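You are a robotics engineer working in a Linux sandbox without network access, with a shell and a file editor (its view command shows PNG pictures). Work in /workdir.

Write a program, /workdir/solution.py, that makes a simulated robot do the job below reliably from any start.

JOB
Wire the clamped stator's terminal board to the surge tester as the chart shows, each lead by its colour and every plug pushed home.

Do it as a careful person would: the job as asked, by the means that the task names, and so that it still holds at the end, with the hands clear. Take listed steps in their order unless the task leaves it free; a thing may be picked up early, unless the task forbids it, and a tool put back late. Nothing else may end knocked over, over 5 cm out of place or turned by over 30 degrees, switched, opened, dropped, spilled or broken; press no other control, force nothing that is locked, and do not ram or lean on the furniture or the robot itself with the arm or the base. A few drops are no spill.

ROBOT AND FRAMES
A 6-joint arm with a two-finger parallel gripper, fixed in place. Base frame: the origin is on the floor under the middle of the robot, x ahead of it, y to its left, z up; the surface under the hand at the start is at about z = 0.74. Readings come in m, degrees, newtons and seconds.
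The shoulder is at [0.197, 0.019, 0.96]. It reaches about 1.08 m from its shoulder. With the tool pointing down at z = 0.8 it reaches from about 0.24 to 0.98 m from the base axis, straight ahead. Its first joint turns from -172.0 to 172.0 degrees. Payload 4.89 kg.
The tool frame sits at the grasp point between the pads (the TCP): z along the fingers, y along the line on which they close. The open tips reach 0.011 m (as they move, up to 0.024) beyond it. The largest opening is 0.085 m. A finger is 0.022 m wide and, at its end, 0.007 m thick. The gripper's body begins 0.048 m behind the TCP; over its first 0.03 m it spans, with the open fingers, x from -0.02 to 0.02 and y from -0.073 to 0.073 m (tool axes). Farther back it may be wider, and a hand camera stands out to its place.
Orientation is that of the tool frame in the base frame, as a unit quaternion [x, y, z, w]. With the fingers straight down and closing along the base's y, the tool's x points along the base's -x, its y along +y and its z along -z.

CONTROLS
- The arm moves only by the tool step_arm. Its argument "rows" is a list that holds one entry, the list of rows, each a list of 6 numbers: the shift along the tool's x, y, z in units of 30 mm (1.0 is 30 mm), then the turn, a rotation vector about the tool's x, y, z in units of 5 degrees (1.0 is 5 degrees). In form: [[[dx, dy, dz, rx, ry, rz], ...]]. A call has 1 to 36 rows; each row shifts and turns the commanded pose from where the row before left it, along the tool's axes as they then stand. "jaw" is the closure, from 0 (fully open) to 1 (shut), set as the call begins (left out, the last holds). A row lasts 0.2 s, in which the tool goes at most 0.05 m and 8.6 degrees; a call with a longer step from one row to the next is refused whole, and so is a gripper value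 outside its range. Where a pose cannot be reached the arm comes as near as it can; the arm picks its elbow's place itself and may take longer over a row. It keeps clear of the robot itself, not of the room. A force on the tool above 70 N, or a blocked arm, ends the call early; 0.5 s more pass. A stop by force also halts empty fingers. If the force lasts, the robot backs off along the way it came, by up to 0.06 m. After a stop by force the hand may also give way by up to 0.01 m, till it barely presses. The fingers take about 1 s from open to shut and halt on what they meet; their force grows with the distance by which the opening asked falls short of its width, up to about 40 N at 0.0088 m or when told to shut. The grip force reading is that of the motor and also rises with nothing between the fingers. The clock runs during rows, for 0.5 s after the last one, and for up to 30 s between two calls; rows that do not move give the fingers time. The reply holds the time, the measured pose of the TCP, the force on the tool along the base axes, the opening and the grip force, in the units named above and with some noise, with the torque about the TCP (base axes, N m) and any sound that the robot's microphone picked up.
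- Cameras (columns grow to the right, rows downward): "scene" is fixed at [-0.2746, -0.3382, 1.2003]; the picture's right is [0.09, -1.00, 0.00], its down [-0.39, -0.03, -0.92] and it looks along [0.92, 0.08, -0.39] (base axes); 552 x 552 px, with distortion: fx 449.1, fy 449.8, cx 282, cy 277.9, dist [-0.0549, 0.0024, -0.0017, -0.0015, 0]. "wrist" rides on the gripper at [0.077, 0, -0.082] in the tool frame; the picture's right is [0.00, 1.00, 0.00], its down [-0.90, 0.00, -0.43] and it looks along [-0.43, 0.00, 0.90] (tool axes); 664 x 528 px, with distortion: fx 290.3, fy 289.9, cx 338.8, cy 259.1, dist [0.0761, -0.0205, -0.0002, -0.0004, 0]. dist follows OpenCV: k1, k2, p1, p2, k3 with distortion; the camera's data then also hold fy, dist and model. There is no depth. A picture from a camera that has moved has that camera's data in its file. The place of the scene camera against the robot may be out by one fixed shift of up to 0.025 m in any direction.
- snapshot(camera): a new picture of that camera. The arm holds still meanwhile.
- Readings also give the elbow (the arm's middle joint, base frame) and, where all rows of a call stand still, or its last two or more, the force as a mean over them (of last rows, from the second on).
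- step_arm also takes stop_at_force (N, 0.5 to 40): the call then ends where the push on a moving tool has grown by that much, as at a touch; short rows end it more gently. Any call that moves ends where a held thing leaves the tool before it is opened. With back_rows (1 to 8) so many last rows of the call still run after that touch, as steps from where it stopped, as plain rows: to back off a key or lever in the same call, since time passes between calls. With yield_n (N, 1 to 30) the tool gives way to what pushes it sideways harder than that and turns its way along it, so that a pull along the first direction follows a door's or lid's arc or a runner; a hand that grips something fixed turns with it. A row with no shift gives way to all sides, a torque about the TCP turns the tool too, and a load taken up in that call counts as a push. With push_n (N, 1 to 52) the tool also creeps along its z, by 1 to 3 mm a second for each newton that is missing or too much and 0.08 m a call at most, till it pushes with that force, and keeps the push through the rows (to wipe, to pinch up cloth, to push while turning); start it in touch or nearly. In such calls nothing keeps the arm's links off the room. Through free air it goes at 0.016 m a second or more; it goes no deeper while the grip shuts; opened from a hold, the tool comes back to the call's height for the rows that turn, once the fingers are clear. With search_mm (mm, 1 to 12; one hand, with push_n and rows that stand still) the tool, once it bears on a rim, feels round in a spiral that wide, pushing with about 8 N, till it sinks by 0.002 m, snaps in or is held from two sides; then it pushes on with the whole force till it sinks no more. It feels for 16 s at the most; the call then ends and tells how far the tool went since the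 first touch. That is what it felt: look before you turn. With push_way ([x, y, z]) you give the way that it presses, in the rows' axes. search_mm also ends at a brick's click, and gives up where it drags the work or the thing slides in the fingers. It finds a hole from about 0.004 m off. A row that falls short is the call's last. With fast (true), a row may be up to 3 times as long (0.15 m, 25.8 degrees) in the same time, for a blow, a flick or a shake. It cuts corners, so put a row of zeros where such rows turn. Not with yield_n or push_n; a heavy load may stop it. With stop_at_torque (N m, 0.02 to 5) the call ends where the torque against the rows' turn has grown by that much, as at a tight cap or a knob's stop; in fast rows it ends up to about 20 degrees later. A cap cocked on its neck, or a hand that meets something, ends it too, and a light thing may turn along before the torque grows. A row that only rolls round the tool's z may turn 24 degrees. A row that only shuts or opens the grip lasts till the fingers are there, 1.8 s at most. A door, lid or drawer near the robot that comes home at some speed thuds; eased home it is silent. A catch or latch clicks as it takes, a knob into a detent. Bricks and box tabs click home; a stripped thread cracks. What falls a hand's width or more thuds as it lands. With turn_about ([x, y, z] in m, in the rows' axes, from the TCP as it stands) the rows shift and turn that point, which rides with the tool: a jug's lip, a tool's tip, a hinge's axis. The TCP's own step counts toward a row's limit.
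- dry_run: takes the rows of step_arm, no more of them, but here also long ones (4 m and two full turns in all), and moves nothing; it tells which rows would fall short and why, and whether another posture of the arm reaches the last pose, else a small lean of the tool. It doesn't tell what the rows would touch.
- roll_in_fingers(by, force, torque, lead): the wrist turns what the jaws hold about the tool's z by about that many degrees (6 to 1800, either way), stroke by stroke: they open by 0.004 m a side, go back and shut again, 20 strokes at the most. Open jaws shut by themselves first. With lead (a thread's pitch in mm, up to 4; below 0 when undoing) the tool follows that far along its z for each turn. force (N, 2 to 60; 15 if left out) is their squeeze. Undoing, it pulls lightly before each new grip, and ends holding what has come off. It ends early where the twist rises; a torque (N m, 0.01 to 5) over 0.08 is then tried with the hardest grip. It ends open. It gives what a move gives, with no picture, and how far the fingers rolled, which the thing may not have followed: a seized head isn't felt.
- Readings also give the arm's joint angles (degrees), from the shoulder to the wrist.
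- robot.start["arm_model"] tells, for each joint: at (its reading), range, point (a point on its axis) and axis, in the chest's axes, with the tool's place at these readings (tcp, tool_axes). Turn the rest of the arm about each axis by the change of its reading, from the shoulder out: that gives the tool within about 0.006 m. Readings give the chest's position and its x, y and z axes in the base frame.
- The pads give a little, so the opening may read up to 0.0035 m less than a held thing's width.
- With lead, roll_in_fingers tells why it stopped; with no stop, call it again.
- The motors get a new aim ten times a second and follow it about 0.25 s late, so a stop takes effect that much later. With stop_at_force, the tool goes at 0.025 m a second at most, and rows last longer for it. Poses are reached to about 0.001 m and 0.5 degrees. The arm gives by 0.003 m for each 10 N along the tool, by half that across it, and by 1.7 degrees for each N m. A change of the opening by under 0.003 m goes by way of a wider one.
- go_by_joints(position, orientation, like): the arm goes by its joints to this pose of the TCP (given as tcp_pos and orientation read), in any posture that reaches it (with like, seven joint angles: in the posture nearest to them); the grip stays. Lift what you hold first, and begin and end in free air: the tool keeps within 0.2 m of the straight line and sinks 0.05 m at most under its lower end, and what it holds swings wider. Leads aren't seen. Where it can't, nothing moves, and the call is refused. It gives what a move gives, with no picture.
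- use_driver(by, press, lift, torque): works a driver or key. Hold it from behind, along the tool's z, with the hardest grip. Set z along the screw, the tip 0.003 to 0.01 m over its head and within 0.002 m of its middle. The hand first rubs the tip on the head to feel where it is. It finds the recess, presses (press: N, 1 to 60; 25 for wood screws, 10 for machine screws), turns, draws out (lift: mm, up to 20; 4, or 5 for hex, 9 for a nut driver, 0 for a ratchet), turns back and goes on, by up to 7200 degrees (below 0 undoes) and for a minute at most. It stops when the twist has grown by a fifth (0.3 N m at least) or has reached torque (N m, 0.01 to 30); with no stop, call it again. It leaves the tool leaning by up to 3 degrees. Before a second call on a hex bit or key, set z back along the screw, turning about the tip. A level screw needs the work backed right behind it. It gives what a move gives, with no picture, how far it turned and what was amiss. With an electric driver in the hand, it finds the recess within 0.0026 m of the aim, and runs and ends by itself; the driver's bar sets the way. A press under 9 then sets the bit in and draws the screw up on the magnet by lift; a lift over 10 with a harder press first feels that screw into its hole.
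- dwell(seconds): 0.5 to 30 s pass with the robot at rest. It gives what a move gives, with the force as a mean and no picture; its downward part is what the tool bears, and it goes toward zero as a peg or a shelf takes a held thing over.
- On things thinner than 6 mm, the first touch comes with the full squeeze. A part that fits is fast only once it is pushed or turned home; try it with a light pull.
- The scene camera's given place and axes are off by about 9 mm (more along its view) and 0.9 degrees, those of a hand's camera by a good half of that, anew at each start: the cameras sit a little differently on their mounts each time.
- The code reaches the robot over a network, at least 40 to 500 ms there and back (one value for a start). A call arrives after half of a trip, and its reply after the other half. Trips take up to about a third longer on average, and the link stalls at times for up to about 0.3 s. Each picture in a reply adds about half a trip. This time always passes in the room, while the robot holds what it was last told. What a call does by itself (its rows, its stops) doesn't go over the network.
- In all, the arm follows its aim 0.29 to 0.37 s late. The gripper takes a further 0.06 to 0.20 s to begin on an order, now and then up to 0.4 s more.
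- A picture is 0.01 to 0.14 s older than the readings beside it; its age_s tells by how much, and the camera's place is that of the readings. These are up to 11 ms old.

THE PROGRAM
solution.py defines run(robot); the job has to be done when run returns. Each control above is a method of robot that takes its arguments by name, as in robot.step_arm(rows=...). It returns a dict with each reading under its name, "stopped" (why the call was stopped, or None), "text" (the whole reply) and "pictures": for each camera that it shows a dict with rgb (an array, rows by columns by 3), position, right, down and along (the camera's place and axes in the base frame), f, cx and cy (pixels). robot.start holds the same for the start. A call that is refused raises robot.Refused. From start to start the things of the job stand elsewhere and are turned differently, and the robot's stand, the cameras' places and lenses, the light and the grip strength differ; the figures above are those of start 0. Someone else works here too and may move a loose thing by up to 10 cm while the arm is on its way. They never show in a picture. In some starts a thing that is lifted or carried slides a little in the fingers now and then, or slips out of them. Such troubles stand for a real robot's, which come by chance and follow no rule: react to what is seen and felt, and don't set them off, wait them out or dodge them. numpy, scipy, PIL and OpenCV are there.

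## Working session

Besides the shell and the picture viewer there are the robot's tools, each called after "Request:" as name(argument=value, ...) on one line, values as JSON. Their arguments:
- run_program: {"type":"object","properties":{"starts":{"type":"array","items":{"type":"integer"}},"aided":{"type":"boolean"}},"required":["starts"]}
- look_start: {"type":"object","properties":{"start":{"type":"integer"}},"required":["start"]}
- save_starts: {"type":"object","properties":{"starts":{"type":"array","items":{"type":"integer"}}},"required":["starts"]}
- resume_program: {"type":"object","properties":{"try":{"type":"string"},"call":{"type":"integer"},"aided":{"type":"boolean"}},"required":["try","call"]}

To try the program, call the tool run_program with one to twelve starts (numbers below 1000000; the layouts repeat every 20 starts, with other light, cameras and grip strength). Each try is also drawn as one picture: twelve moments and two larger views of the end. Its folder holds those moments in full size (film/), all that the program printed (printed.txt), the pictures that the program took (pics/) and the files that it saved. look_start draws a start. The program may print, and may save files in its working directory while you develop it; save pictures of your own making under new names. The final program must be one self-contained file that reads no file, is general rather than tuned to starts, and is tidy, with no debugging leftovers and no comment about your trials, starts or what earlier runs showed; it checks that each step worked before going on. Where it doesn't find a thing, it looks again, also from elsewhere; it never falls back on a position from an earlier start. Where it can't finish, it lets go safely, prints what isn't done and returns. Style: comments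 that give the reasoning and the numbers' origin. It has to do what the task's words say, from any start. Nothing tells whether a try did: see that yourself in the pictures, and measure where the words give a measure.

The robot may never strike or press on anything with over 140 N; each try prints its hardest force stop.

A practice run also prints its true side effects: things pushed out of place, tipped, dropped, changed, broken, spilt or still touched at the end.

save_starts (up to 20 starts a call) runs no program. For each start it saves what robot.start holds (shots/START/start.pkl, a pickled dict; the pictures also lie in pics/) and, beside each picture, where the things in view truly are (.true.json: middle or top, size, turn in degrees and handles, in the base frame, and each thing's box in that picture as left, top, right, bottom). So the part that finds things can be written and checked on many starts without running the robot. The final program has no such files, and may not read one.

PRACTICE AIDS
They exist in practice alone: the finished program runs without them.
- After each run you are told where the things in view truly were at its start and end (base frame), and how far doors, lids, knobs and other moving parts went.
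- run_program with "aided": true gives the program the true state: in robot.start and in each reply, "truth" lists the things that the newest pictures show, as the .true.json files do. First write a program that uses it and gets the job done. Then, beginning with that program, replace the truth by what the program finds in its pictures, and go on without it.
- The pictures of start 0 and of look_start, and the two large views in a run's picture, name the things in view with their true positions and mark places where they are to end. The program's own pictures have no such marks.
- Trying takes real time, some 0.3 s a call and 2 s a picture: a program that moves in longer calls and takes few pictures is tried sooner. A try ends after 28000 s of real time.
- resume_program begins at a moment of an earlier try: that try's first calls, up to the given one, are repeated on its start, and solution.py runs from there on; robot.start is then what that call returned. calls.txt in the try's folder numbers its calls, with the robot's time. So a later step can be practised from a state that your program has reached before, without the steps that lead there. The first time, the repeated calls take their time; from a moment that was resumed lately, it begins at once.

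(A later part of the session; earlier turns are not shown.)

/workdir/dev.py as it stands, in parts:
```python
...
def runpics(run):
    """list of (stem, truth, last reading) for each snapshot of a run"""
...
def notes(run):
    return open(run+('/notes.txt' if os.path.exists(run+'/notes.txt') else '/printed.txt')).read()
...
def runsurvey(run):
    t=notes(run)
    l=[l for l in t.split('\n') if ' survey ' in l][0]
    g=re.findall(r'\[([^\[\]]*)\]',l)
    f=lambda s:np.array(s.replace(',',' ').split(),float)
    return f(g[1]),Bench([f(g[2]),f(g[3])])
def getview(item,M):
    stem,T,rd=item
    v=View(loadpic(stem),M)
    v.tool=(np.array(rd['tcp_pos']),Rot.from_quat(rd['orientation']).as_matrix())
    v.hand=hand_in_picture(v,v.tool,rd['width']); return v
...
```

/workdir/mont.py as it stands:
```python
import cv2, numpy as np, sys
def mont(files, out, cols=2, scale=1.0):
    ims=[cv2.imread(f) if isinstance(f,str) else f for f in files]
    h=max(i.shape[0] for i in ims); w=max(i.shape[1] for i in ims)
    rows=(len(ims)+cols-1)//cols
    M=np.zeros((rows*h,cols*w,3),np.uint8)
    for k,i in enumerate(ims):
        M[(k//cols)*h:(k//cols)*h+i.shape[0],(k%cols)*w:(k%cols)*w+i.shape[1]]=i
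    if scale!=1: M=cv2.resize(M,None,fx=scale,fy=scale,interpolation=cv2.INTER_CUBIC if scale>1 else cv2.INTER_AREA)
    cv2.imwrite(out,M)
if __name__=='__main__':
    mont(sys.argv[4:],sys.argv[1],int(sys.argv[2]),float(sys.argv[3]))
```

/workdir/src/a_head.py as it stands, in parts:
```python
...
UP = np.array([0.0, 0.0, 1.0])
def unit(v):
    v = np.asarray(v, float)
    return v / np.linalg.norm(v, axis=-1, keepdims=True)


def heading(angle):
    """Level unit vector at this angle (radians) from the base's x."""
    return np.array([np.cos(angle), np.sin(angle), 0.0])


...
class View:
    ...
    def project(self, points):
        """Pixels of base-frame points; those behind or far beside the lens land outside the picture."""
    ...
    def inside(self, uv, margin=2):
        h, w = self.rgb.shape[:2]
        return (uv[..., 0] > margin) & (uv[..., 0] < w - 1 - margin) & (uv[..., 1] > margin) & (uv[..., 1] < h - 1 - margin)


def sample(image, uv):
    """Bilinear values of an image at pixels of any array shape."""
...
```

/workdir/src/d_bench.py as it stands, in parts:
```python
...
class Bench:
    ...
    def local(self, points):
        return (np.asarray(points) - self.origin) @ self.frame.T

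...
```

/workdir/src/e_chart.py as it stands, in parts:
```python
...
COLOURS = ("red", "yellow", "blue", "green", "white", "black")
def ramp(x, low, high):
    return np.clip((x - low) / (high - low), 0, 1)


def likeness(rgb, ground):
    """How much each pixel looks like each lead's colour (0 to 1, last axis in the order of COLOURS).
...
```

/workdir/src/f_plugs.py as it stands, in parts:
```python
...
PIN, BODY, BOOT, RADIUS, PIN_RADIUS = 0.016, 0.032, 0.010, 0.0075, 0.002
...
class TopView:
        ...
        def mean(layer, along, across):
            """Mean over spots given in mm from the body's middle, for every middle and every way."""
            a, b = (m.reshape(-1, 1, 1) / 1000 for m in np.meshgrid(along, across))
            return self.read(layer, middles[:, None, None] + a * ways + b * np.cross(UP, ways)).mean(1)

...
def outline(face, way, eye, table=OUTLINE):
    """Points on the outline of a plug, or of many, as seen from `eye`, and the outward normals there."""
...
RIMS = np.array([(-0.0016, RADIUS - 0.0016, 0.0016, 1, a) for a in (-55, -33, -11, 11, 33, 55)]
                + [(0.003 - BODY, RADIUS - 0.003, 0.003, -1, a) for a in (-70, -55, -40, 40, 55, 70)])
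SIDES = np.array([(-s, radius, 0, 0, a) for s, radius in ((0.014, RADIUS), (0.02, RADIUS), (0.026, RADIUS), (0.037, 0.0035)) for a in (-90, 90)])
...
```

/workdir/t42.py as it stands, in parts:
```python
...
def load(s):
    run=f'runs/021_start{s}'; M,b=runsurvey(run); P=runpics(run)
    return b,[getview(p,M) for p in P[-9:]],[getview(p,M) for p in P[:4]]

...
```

View /workdir/v/a.png

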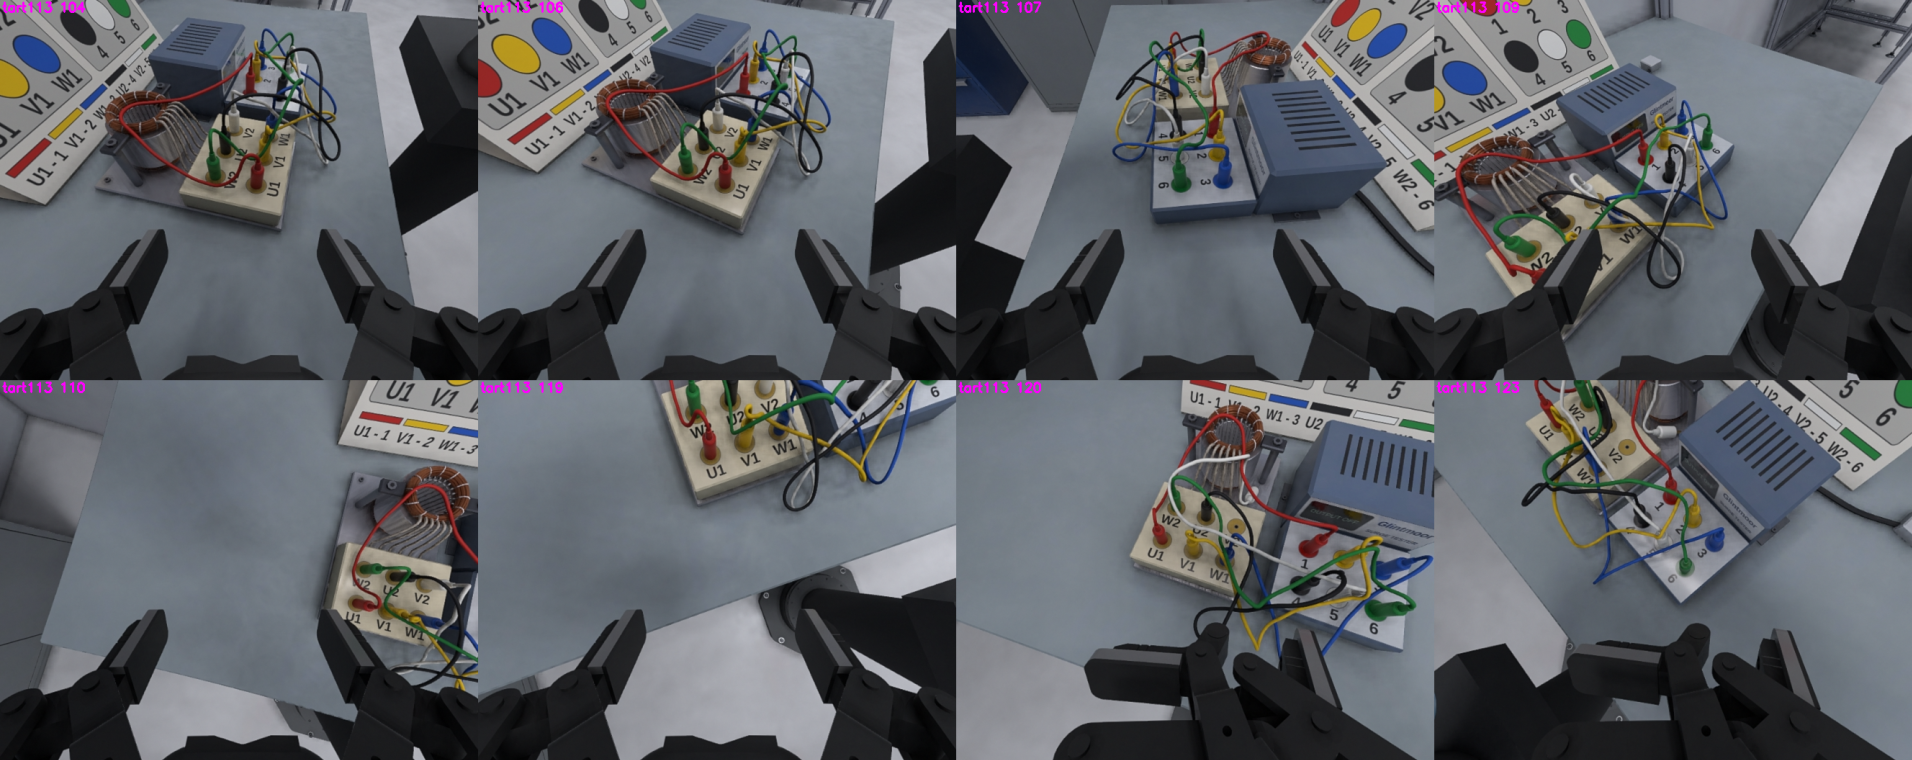

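```bash
cd /workdir && cat > t47.py <<'E'
from dev import *
import pickle
WANT=['green','black','white','red','yellow','blue','red','yellow','blue','black','white','green']
def checks(batch):
    out=[]
    for run in sorted(glob.glob(f'runs/{batch}_start*')):
        M,b=runsurvey(run); P=runpics(run)
        L=[json.loads(l) for l in open(run+'/log.jsonl')]
        for l in notes(run).split('\n'):
            if ' doubted ' in l:
                call,p=map(int,re.match(r'\[(\d+) p(\d+)',l).groups())
                z=np.full(12,np.nan)
                for r in L[max(call-12,0):call+1]:
                    for t in r.get('truth') or []:
                        if t['name'].endswith('plug'):
                            c=np.array(t['centre']); d=np.linalg.norm(b.sockets[:,:2]-c[:2],axis=1); k=d.argmin()
                            if d[k]<0.006 and t['name'].startswith(WANT[k]) and c[2]>0.785: z[k]=(c[2]-0.7932)*1000
                out.append((run,call,p,z,l))
    return out
if __name__=='__main__':
    C=checks('023'); pickle.dump(C,open('checks.pkl','wb'))
    for run,call,p,z,l in C: print(run[-3:],call,p,' '.join('  . ' if np.isnan(x) else '%4.0f'%x for x in z),l.split('doubted')[1].split(']')[0])
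E
python3 t47.py
```

```text
110 81 27   .    .    .    .    .    .    .    .    .    .    .    .   [
110 473 104   .    -0   -0   -0   -0   -0   -0   -0   -0   -0   -0   .   [3, 4
110 515 110   .    -0   -0   -0   -0   -0   -0   -0   -0   -0   -0   .   [
110 555 116   .    -0   -0   -0   -0   -0   -0   -0   -0   -0   -0   .   [0, 4, 11
110 609 122   .    -0   -0   -0   -0   -0   -0   -0   -0   -0   -0   .   [0
110 636 128   .    -0   -0   -0   -0   -0   -0   -0   -0   -0   -0   .   [4
110 663 134   .    -0   -0   -0   -0   -0   -0   -0   -0   -0   -0   .   [0
110 723 149   .    -0   -0   -0   -0   -0   -0   -0   -0   -0   -0   .   [
110 784 164   .    -0   -0   -0   -0   -0   -0   -0   -0   -0   -0   .   [
111 425 82   .     1   -0   -0   -0   -0   -0   -0   -0   -0   -0   .   [
111 471 88   .     1   -0   .    -0   -0   -0   -0   -0    8    1   .   [3, 9
111 575 105   .     1   -0   .    -0   -0   .    -0   -0   .     1   .   [9
111 596 111   .     1   -0   .    -0   -0   .    -0   -0   .     1   .   [10
111 651 127   .    .    -0   .    -0   -0   .    -0   -0   .    -0   .   [
111 818 191   .    -0   -0   .    -0   -0   .    -0   -0    1   -0   -0  [
112 293 61   .    -0   -0   -0   -0   -0   -0   -0   -0   -0   -0   .   [
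112 326 67   .    -0   -0   -0    9   -0   -0   -0   -0   -0    8   .   [4
112 352 73   .    -0   -0   -0   -0   -0   -0   -0   -0   -0    8   .   [
113 330 71   .    -0   -0   -0   -0   -0   -0   -0   -0   -0   -0   .   [
113 374 77   .    -0   -0   -0    3   -0   -0   -0   -0   -0   -0   .   [0, 4, 11
113 454 93   .    -0   -0   -0   -0   -0   -0   -0   -0   -0   -0   .   [
113 517 109   .    -0   -0   -0   -0   -0   -0   -0   -0   -0   -0   .   [10
113 576 125   -0   -0   .    -0   -0   -0   -0   -0   -0   -0    1   .   [
113 689 175   -0   -0   .    -0   -0   -0   -0   -0   -0   -0    1   .   [
114 379 70   .    .    .    -0   .    -0   -0   .    -0   .    .    .   [
114 636 126   .    -0   -0   -0   -0   -0   -0   -0   -0   -0   -0   .   [
114 664 132   .    -0   -0   -0   -0   -0   -0   -0   -0    1    8   .   [10
114 689 138   .    -0   -0   -0   -0   -0   -0   -0   -0    1   -0   .   [
115 375 77   .    -0   -0   -0   -0   -0   -0   -0   -0   -0   -0   .   [
115 409 83   .    -0   -0   -0   -0   -0   -0   -0    9   -0    1   .   [8
115 436 89   .    -0   -0   -0   -0   -0   -0   -0   -0   -0    1   .   [
116 314 68   .    -0   -0   -0   -0   -0   -0   -0   -0   -0   -0   .   [
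116 346 74   .     6   -0   -0   -0   -0   -0   -0   -0   -0    7   .   [1, 10
116 384 80   .    -0   -0   -0   -0   -0   -0   -0   -0   -0   -0   .   [
117 416 86   .     1   -0   -0   -0   -0   -0   -0    1   -0   -0   .   [10
117 439 92   .     1   -0   -0   -0   -0   -0   -0    1   -0   -0   .   [
117 472 98   .     1   -0   -0   -0   10   -0   -0    1   -0    6   .   [5
117 498 104   .     1   -0   -0   -0   -0   -0   -0    1   -0    6   .   [10
117 523 110   .     1   -0   -0   -0   -0   -0   -0    1   -0   -0   .   [
118 514 102   .    -0   -0   -0   -0   -0   -0   -0   -0   -0   -0   .   [
118 547 108   .    -0   -0    8   -0   -0   -0   -0   -0   -0    9   .   [3
118 573 114   .    -0   -0   -0   -0   -0   -0   -0   -0   -0    9   .   [10
118 599 120   .    -0   -0   -0   -0   -0   -0   -0   -0   -0   -0   .   [
119 403 80   .     1   -0   -0   -0   -0   -0   -0   -0   -0   -0   .   [
119 451 86   .     1   -0    9   -0   .    -0   -0   -0   -0    9   .   [3, 5
119 518 101   .     1   -0   -0   -0   .    -0   -0   .    -0    9   .   [
119 582 116   .     1   -0   -0   -0   -0   -0   -0   -0   -0    9   .   [
120 121 29   .    .    .    -0   .    -0   -0   .    -0   .    .    .   [
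120 461 97   .    -0   -0   -0   -0   -0   -0   -0   -0   -0   -0   .   [
120 494 103   .    -0   -0   -0   -0   -0   -0   -0   -0   -0    8   .   [0
120 546 119   .    -0   -0   -0   -0   -0   -0   -0   -0   -0    8   .   [10
120 648 161   .    -0   -0   -0   -0   -0   -0   -0   -0   -0   -0   .   [
121 81 27   .    .    .    .    .    .    .    .    .    .    .    .   [
121 276 69   .    .    .     1   .    .     1   .    .    .    .    .   [
121 544 120   .    .    .     1   .    -0    1   .    -0   .    .    .   [
121 696 147   .    .     1    1   .    -0    1   .    -0   .    -0   .   [
121 857 179   .    -0    1    1   -0   -0    1   -0   -0   -0   -0   .   [
121 889 185   .     3    1    1   -0   -0    1    9   -0   -0   -0   .   [1, 7
121 928 191   .    -0    1    1   -0   -0    1   -0   -0   -0   -0   .   [
```

```bash
cd /workdir && cat > t48.py <<'E'
from dev import *
import pickle
C=pickle.load(open('checks.pkl','rb'))
_c={}
def getc(s,call):
    run,call,p,z,l=[c for c in C if c[0].endswith(str(s)) and c[1]==call][0]
    if run not in _c: _c[run]=runsurvey(run)+(runpics(run),)
    M,b,P=_c[run]
    return b,[getview(x,M) for x in P[p-6:p]],z
def crops(V,pt,draw=True,k=3.5):
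    ims=[]
    for v in V:
        c=v.project(pt+0.02*UP).astype(int); c=np.clip(c,0,[663,527]); im=cv2.resize(cv2.copyMakeBorder(v.rgb,40,40,40,40,0)[c[1]:c[1]+80,c[0]:c[0]+80],None,fx=k,fy=k,interpolation=cv2.INTER_CUBIC).copy()
        if draw:
          for q in v.project(outline(pt,-UP,v.pos,np.vstack([RIMS,SIDES]))[0]): cv2.circle(im,tuple(((q-c+40+0.5)*k-0.5).round().astype(int)),1,(255,0,255),-1)
        ims.append(im[:,:,::-1])
    return ims
if __name__=='__main__':
    ims=[]
    for a in sys.argv[1:]:
        s,call,k=map(int,a.split(':')); b,V,z=getc(s,call); ims+=crops(V,b.sockets[k]); print(a,z[k],[b.local(v.pos).round(2) for v in V])
    mont(ims,'v/a.png',6,1)
E
python3 t48.py 112:293:10 112:326:10 119:403:10 119:451:10 113:517:10 110:473:4; grep -B12 doubted runs/023_start110/notes.txt | sed -n '5,30p'
```

```text
112:293:10 -0.19999999999997797 [array([-0.11,  0.03,  0.29]), array([-0.12,  0.1 ,  0.29]), array([-0.1 ,  0.17,  0.29]), array([-0.1 , -0.16,  0.29]), array([-0.12, -0.09,  0.29]), array([-0.1 , -0.02,  0.3 ])]
112:326:10 7.800000000000029 [array([-0.1 ,  0.03,  0.29]), array([-0.12,  0.1 ,  0.29]), array([-0.1 ,  0.17,  0.29]), array([-0.1 , -0.16,  0.29]), array([-0.12, -0.09,  0.3 ]), array([-0.1 , -0.02,  0.29])]
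119:403:10 -0.19999999999997797 [array([-0.11,  0.02,  0.29]), array([-0.13,  0.09,  0.29]), array([-0.12,  0.14,  0.29]), array([-0.09, -0.27,  0.24]), array([-0.13, -0.09,  0.29]), array([-0.11, -0.02,  0.29])]
119:451:10 8.80000000000003 [array([-0.1 ,  0.02,  0.29]), array([-0.13,  0.09,  0.29]), array([-0.12,  0.14,  0.29]), array([-0.09, -0.27,  0.24]), array([-0.13, -0.09,  0.29]), array([-0.1 , -0.02,  0.29])]
113:517:10 -0.19999999999997797 [array([-0.05,  0.28,  0.25]), array([-0.14,  0.26,  0.23]), array([-0.08,  0.27,  0.25]), array([-0.02, -0.29,  0.25]), array([-0.05, -0.28,  0.25]), array([-0.15,  0.09,  0.29])]
110:473:4 -0.19999999999997797 [array([-0.12,  0.12,  0.29]), array([-0.11,  0.12,  0.29]), array([-0.08,  0.26,  0.24]), array([-0.02, -0.28,  0.24]), array([-0.05, -0.27,  0.25]), array([-0.08, -0.  ,  0.29])]
[34 p12 t151.3]   ~  ['heard: snap']
[34 p12 t151.3] home [-0.1     0.3    -1.3173] [ 0.46  0.5  16.26] 1
[36 p12 t153.9] flat 0.0 [ 0.1  -0.25  0.14]
[58 p21 t240.1] == blue blue haul 0 0
[58 p21 t240.1] haul blue -1 [0.0055 0.27   0.0225] -0.0
[63 p21 t260.8] grip 0.0149 [-0.84  0.54  2.72]
[64 p21 t263.7]   ~  ['heard: pop']
[67 p21 t335.2]   ~ stopped in row 9: the force on the tool changed by as much a []
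[81 p27 t361.4] doubted [] []
--
[473 p104 t1639.9] home? 0.3639 0.4898 0.6516 0.0
[473 p104 t1639.9] home? 0.2871 0.0143 0.5085 -1.0
[473 p104 t1639.9] home? 0.3022 0.5618 0.4575 0.0
[473 p104 t1639.9] home? 0.0157 0.6593 0.3393 -1.0
[473 p104 t1639.9] home? 0.0228 0.5962 0.2354 0.0
[473 p104 t1639.9] home? 0.5325 0.7093 0.7606 0.0
[473 p104 t1639.9] home? 0.5165 0.8231 0.5836 -1.0
[473 p104 t1639.9] home? 0.5318 0.6213 0.6086 0.0
[473 p104 t1639.9] home? 0.7344 0.7765 0.6242 -1.0
[473 p104 t1639.9] home? 0.1952 0.4695 0.2809 0.0
[473 p104 t1639.9] home? 0.3292 0.5751 0.19 0.0
[473 p104 t1639.9] home? 0.6491 0.6669 0.4473 -1.0
[473 p104 t1639.9] doubted [3, 4] [3, 4]
--
[515 p110 t1744.4] home? 0.3781 0.4684 0.661 0.0
[515 p110 t1744.4] home? 0.285 -0.0535 0.5049 -1.0
```

View /workdir/v/a.png

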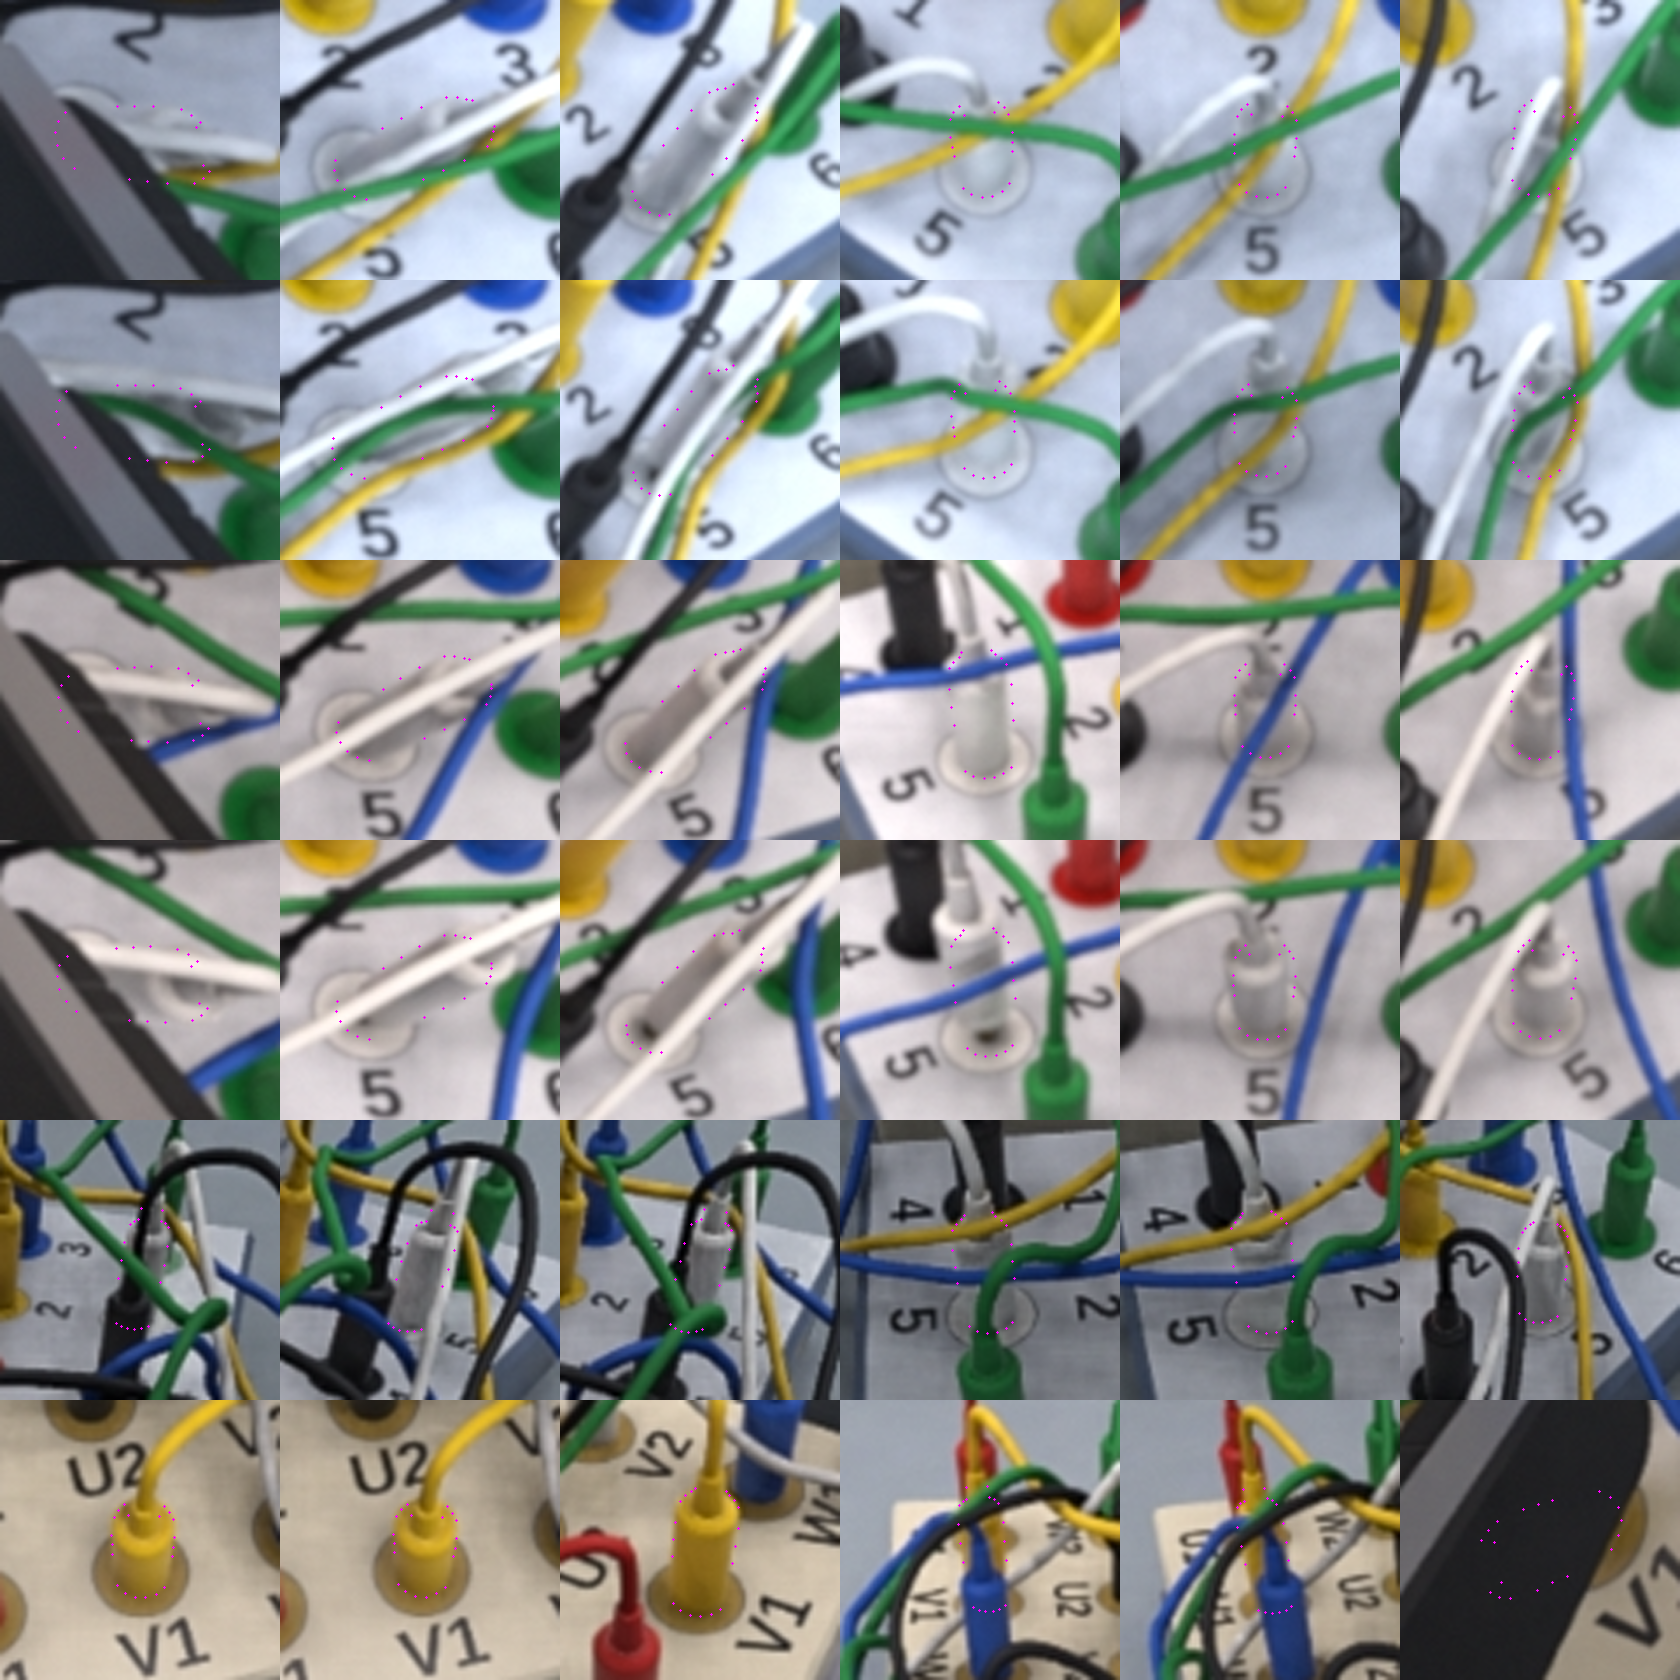

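```bash
cd /workdir && cat > t49.py <<'E'
from t48 import *
import t42
WANT=['green','black','white','red','yellow','blue','red','yellow','blue','black','white','green']
H=np.arange(-0.002,0.0131,0.001)
BOOTP=np.array([(0.0003 - BODY - BOOT, 0.0025, 0.0003, -1, a) for a in (-65,65)])
NEAR=np.array([(0.003 - BODY, RADIUS - 0.003, 0.003, 1, a) for a in (-50,-30,-10,10,30,50)])
TB=np.vstack([RIMS,SIDES,NEAR])
def feats(view,socket,colour):
    faces=socket+H[:,None]*UP
    points,normals=outline(faces,0*faces-UP,view.pos,TB)
    uv=view.project(points); n=unit(view.project(points+0.001*normals)-uv+1e-9); out=0.7*n
    pairs=[(sample(view.tones,uv+step),sample(view.tones,uv-step)) for step in (out,out[...,::-1]*[1,-1])]
    across,along=(((a-b)**2).sum(-1)/((a+b).sum(-1)+180)**2 for a,b in pairs)
    rgb=view.rgb.astype(np.float32)
    ring=socket+0.02*np.array([heading(a) for a in np.linspace(0,6.2,24)])
    ground=np.percentile(sample(rgb,view.project(ring)).mean(1),70)
    ins,outs=sample(rgb,uv-1.5*n),sample(rgb,uv+1.5*n)
    ok=view.inside(uv)&(sample(view.hand,uv)==0)
    hole=sample(rgb,view.project(socket+np.array([0,0,0.0])))
    return dict(across=across,along=along,ins=ins,outs=outs,ground=ground,ok=ok,flat=np.linalg.norm(unit(view.pos-socket)[:2]),dist=np.linalg.norm(view.pos-socket),hole=hole,eye=view.pos)
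if __name__=='__main__':
    D=[]
    for run,call,p,z,l in C:
        s=int(run[-3:]); b,V,z=getc(s,call)
        for k in range(12):
            if not np.isnan(z[k]): D.append((s,call,k,z[k],[feats(v,b.sockets[k],WANT[k]) for v in V]))
    for s in (42,43,45,46,48,69,51,55,73,76):
        b,V,E=t42.load(s)
        for k in range(12): D.append((s,0,k,0.0,[feats(V[i],b.sockets[k],WANT[k]) for i in (1,2,3,5,6,7)]))
    pickle.dump(D,open('homeset.pkl','wb')); print(len(D))
E
python3 t49.py
cat > t50.py <<'E'
from t49 import *
D=pickle.load(open('homeset.pkl','rb'))
def own(rgb,ground,colour):
    like=likeness(rgb,ground); hue=like[...,:4].max(-1); light=rgb.mean(-1)/ground
    if colour=='white': return (1-ramp(hue,0.1,0.5))*ramp(light,0.45,0.65)
    if colour=='black': return (1-ramp(hue,0.3,0.7))*ramp(light,0.65,0.45)
    return ramp(like[...,COLOURS.index(colour)],0.2,0.7)
def foreign(rgb,ground,colour):
    like=likeness(rgb,ground); light=rgb.mean(-1)/ground
    f=np.concatenate([ramp(like[...,:4],0.3,0.7),0*light[...,None],ramp(light,0.5,0.35)[...,None]*(like[...,:4].max(-1,keepdims=True)<0.3)],-1)
    return np.delete(f,COLOURS.index(colour),-1).max(-1)
def score(F,colour,mode,pts,eps=1e-4,pw=1,vis=0):
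    num=den=0
    for f in F:
        a=((f['across']-f['along'])/(f['across']+f['along']+eps)); o=own(f['ins'],f['ground'],colour)
        if mode==0: e=a
        elif mode==1: e=a*o
        elif mode==2: e=np.maximum(a,0)*o
        elif mode==3: e=a*o*(1-foreign(f['outs'],f['ground'],colour)*(colour=='white'))
        elif mode==4: e=a*o*(1-0.7*own(f['outs'],f['ground'],colour)*(colour!='white'))
        w=f['flat']**pw*f['ok'].all()*(0.27/f['dist'])*(o[2:9,12:18].mean()+0.05)**vis+1e-9
        num=num+w*e[:,pts].mean(1); den+=w
    return num/den
def rep(name,**kw):
    m=np.array([(lambda c:c[1:4].max()-c[6:].max())(score(F,WANT[k],**kw)) for s,call,k,z,F in D])
    z=np.array([d[3] for d in D]); k=np.array([d[2] for d in D])
    print(name,'| other home',np.sort(m[(z<1.5)&(k!=10)])[:4].round(2),'proud',np.sort(m[(z>4)&(k!=10)])[-3:].round(2),'| white home',np.sort(m[(z<1.5)&(k==10)])[:5].round(2),'proud',np.sort(m[(z>4)&(k==10)])[::-1].round(2))
    return m
if __name__=='__main__':
  for pn,pts in (('rims',np.r_[0:12]),('top',np.r_[6:12]),('bot',np.r_[0:6]),('near',np.r_[20:26]),('rims+near',np.r_[0:12,20:26]),('top+near',np.r_[6:12,20:26])):
    for mode in (0,1,3):
        rep(f'{pn} {mode}',mode=mode,pts=pts,vis=1)
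E
python3 t50.py
```

```text
645
rims 0 | other home [0.03 0.05 0.05 0.09] proud [-0.17 -0.16 -0.11] | white home [-0.05 -0.03 -0.    0.03  0.04] proud [ 0.14  0.12  0.08  0.07  0.07  0.07  0.07  0.06  0.04  0.02 -0.05 -0.07 -0.22]
rims 1 | other home [-0.03 -0.03 -0.    0.01] proud [-0.14 -0.13 -0.05] | white home [0.04 0.05 0.07 0.07 0.1 ] proud [ 0.15  0.12  0.12  0.11  0.1   0.09  0.06  0.06  0.03 -0.02 -0.05 -0.12 -0.19]
rims 3 | other home [-0.12 -0.03 -0.03 -0.03] proud [-0.14 -0.13 -0.05] | white home [0.03 0.07 0.08 0.08 0.08] proud [ 0.16  0.12  0.12  0.12  0.09  0.08  0.07  0.06  0.05 -0.04 -0.05 -0.13 -0.18]
top 0 | other home [-0.14 -0.11 -0.1  -0.09] proud [-0.36 -0.29  0.03] | white home [-0.25 -0.22 -0.2  -0.16 -0.12] proud [ 0.05  0.04  0.01  0.   -0.   -0.01 -0.09 -0.09 -0.13 -0.26 -0.3  -0.36 -0.42]
top 1 | other home [-0.06 -0.05 -0.04 -0.04] proud [-0.25 -0.14 -0.06] | white home [-0.07 -0.05 -0.05 -0.03 -0.03] proud [ 0.07  0.03  0.01 -0.01 -0.01 -0.04 -0.07 -0.11 -0.23 -0.29 -0.3  -0.36 -0.42]
top 3 | other home [-0.06 -0.04 -0.03 -0.02] proud [-0.25 -0.14 -0.06] | white home [-0.09 -0.06 -0.05 -0.04 -0.03] proud [ 0.1   0.09  0.04 -0.01 -0.05 -0.06 -0.1  -0.15 -0.15 -0.21 -0.32 -0.32 -0.35]
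bot 0 | other home [-0.32 -0.27 -0.17 -0.13] proud [-0.04  0.14  0.17] | white home [-0.11 -0.1   0.1   0.11  0.14] proud [ 0.27  0.26  0.22  0.21  0.2   0.12  0.11  0.11  0.1   0.09  0.05 -0.01 -0.11]
bot 1 | other home [-0.24 -0.19 -0.15 -0.15] proud [-0.14  0.21  0.21] | white home [0.03 0.05 0.06 0.07 0.08] proud [ 0.36  0.31  0.27  0.27  0.23  0.2   0.18  0.15  0.14  0.09  0.09  0.06 -0.02]
bot 3 | other home [-0.32 -0.3  -0.29 -0.27] proud [-0.14  0.21  0.21] | white home [0.05 0.05 0.06 0.08 0.08] proud [ 0.36  0.31  0.29  0.23  0.23  0.2   0.18  0.15  0.1   0.09  0.07  0.04 -0.02]
near 0 | other home [-0.36 -0.31 -0.3  -0.29] proud [-0.29 -0.22 -0.1 ] | white home [-0.36 -0.29 -0.27 -0.26 -0.24] proud [ 0.01 -0.13 -0.18 -0.19 -0.21 -0.26 -0.34 -0.35 -0.49 -0.5  -0.52 -0.54 -0.57]
near 1 | other home [-0.41 -0.36 -0.36 -0.3 ] proud [-0.37 -0.13 -0.09] | white home [-0.27 -0.26 -0.25 -0.23 -0.22] proud [ 0.   -0.07 -0.13 -0.15 -0.19 -0.22 -0.32 -0.36 -0.4  -0.47 -0.53 -0.55 -0.56]
near 3 | other home [-0.41 -0.36 -0.36 -0.3 ] proud [-0.37 -0.13 -0.09] | white home [-0.25 -0.24 -0.24 -0.23 -0.22] proud [-0.   -0.07 -0.13 -0.14 -0.29 -0.32 -0.32 -0.4  -0.4  -0.47 -0.53 -0.55 -0.56]
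rims+near 0 | other home [0.02 0.03 0.03 0.03] proud [-0.24 -0.17 -0.12] | white home [-0.08 -0.06 -0.04 -0.03 -0.02] proud [ 0.05  0.04  0.03  0.02  0.02  0.   -0.01 -0.02 -0.04 -0.07 -0.11 -0.15 -0.21]
rims+near 1 | other home [-0.02 -0.02  0.01  0.01] proud [-0.18 -0.17 -0.11] | white home [-0.01  0.02  0.03  0.04  0.04] proud [ 0.05  0.04  0.04  0.03  0.03  0.02  0.01 -0.01 -0.05 -0.05 -0.14 -0.15 -0.25]
rims+near 3 | other home [-0.14 -0.05 -0.04 -0.02] proud [-0.18 -0.17 -0.11] | white home [-0.03 -0.01 -0.01 -0.01  0.02] proud [ 0.05  0.05  0.04  0.04  0.03  0.03  0.02 -0.04 -0.05 -0.07 -0.15 -0.19 -0.25]
top+near 0 | other home [-0.16 -0.07 -0.06 -0.04] proud [-0.31 -0.23 -0.03] | white home [-0.2  -0.18 -0.16 -0.16 -0.15] proud [-0.   -0.04 -0.05 -0.06 -0.15 -0.19 -0.21 -0.21 -0.22 -0.24 -0.27 -0.32 -0.44]
top+near 1 | other home [-0.13 -0.12 -0.04 -0.04] proud [-0.27 -0.1  -0.09] | white home [-0.12 -0.09 -0.08 -0.07 -0.07] proud [-0.01 -0.02 -0.04 -0.06 -0.08 -0.09 -0.21 -0.21 -0.22 -0.3  -0.32 -0.33 -0.45]
top+near 3 | other home [-0.09 -0.06 -0.05 -0.04] proud [-0.27 -0.1  -0.09] | white home [-0.11 -0.11 -0.11 -0.1  -0.09] proud [ 0.01 -0.01 -0.04 -0.05 -0.08 -0.08 -0.2  -0.21 -0.25 -0.29 -0.32 -0.34 -0.42]
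```

```bash
cd /workdir && ls && wc -l src/* && cat build.sh
```

```text
__pycache__
build.sh
checks.pkl
dev.py
devwrap.py
draws.pkl
e1.py
e2.py
e3.py
e4.py
e5.py
e6.py
exp0.py
exp1.py
exp10.py
exp11.py
exp12.py
exp13.py
exp14.py
exp2.py
exp3.py
exp4.py
exp5.py
exp6.py
exp7.py
exp8.py
exp9.py
fl.pkl
held.pkl
holds.pkl
homeset.pkl
layouts.pkl
lg.py
lib.py
mkres.py
mont.py
nt.sh
o1.txt
o2.txt
pics
pm.py
pm2.py
runs
shots
solution.py
src
src_old1
src_old2
src_old3
src_old4
src_old5
src_old6
src_old7
start0
sub.py
sv.sh
t1.py
t10.py
t11.py
t12.py
t13.py
t14.py
t15.py
t16.py
t17.py
t18.py
t19.py
t2.py
t20.py
t21.py
t22.py
t23.py
t24.py
t25.py
t26.py
t27.py
t28.py
t29.py
t3.py
t30.py
t31.py
t32.py
t33.py
t34.py
t35.py
t36.py
t37.py
t38.py
t39.py
t4.py
t40.py
t41.py
t42.py
t43.py
t44.py
t45.py
t46.py
t47.py
t48.py
t49.py
t5.py
t50.py
t6.py
t7.py
t8.py
t9.py
tl.py
v
    82 src/a_head.py
   214 src/b_arm.py
   122 src/c_sockets.py
    54 src/d_bench.py
    70 src/e_chart.py
   291 src/f_plugs.py
   293 src/w_job.py
   470 src/x_hands.py
   238 src/y_shift.py
   143 src/z_run.py
  1977 total
#!/bin/bash
# build.sh [experiment]: development build of solution.py
cd /workdir
if [ -n "$1" ]; then cat src/[a-y]_*.py $1 devwrap.py > solution.py; else cat src/[a-z]_*.py devwrap.py > solution.py; fi
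python3 -m py_compile solution.py
```

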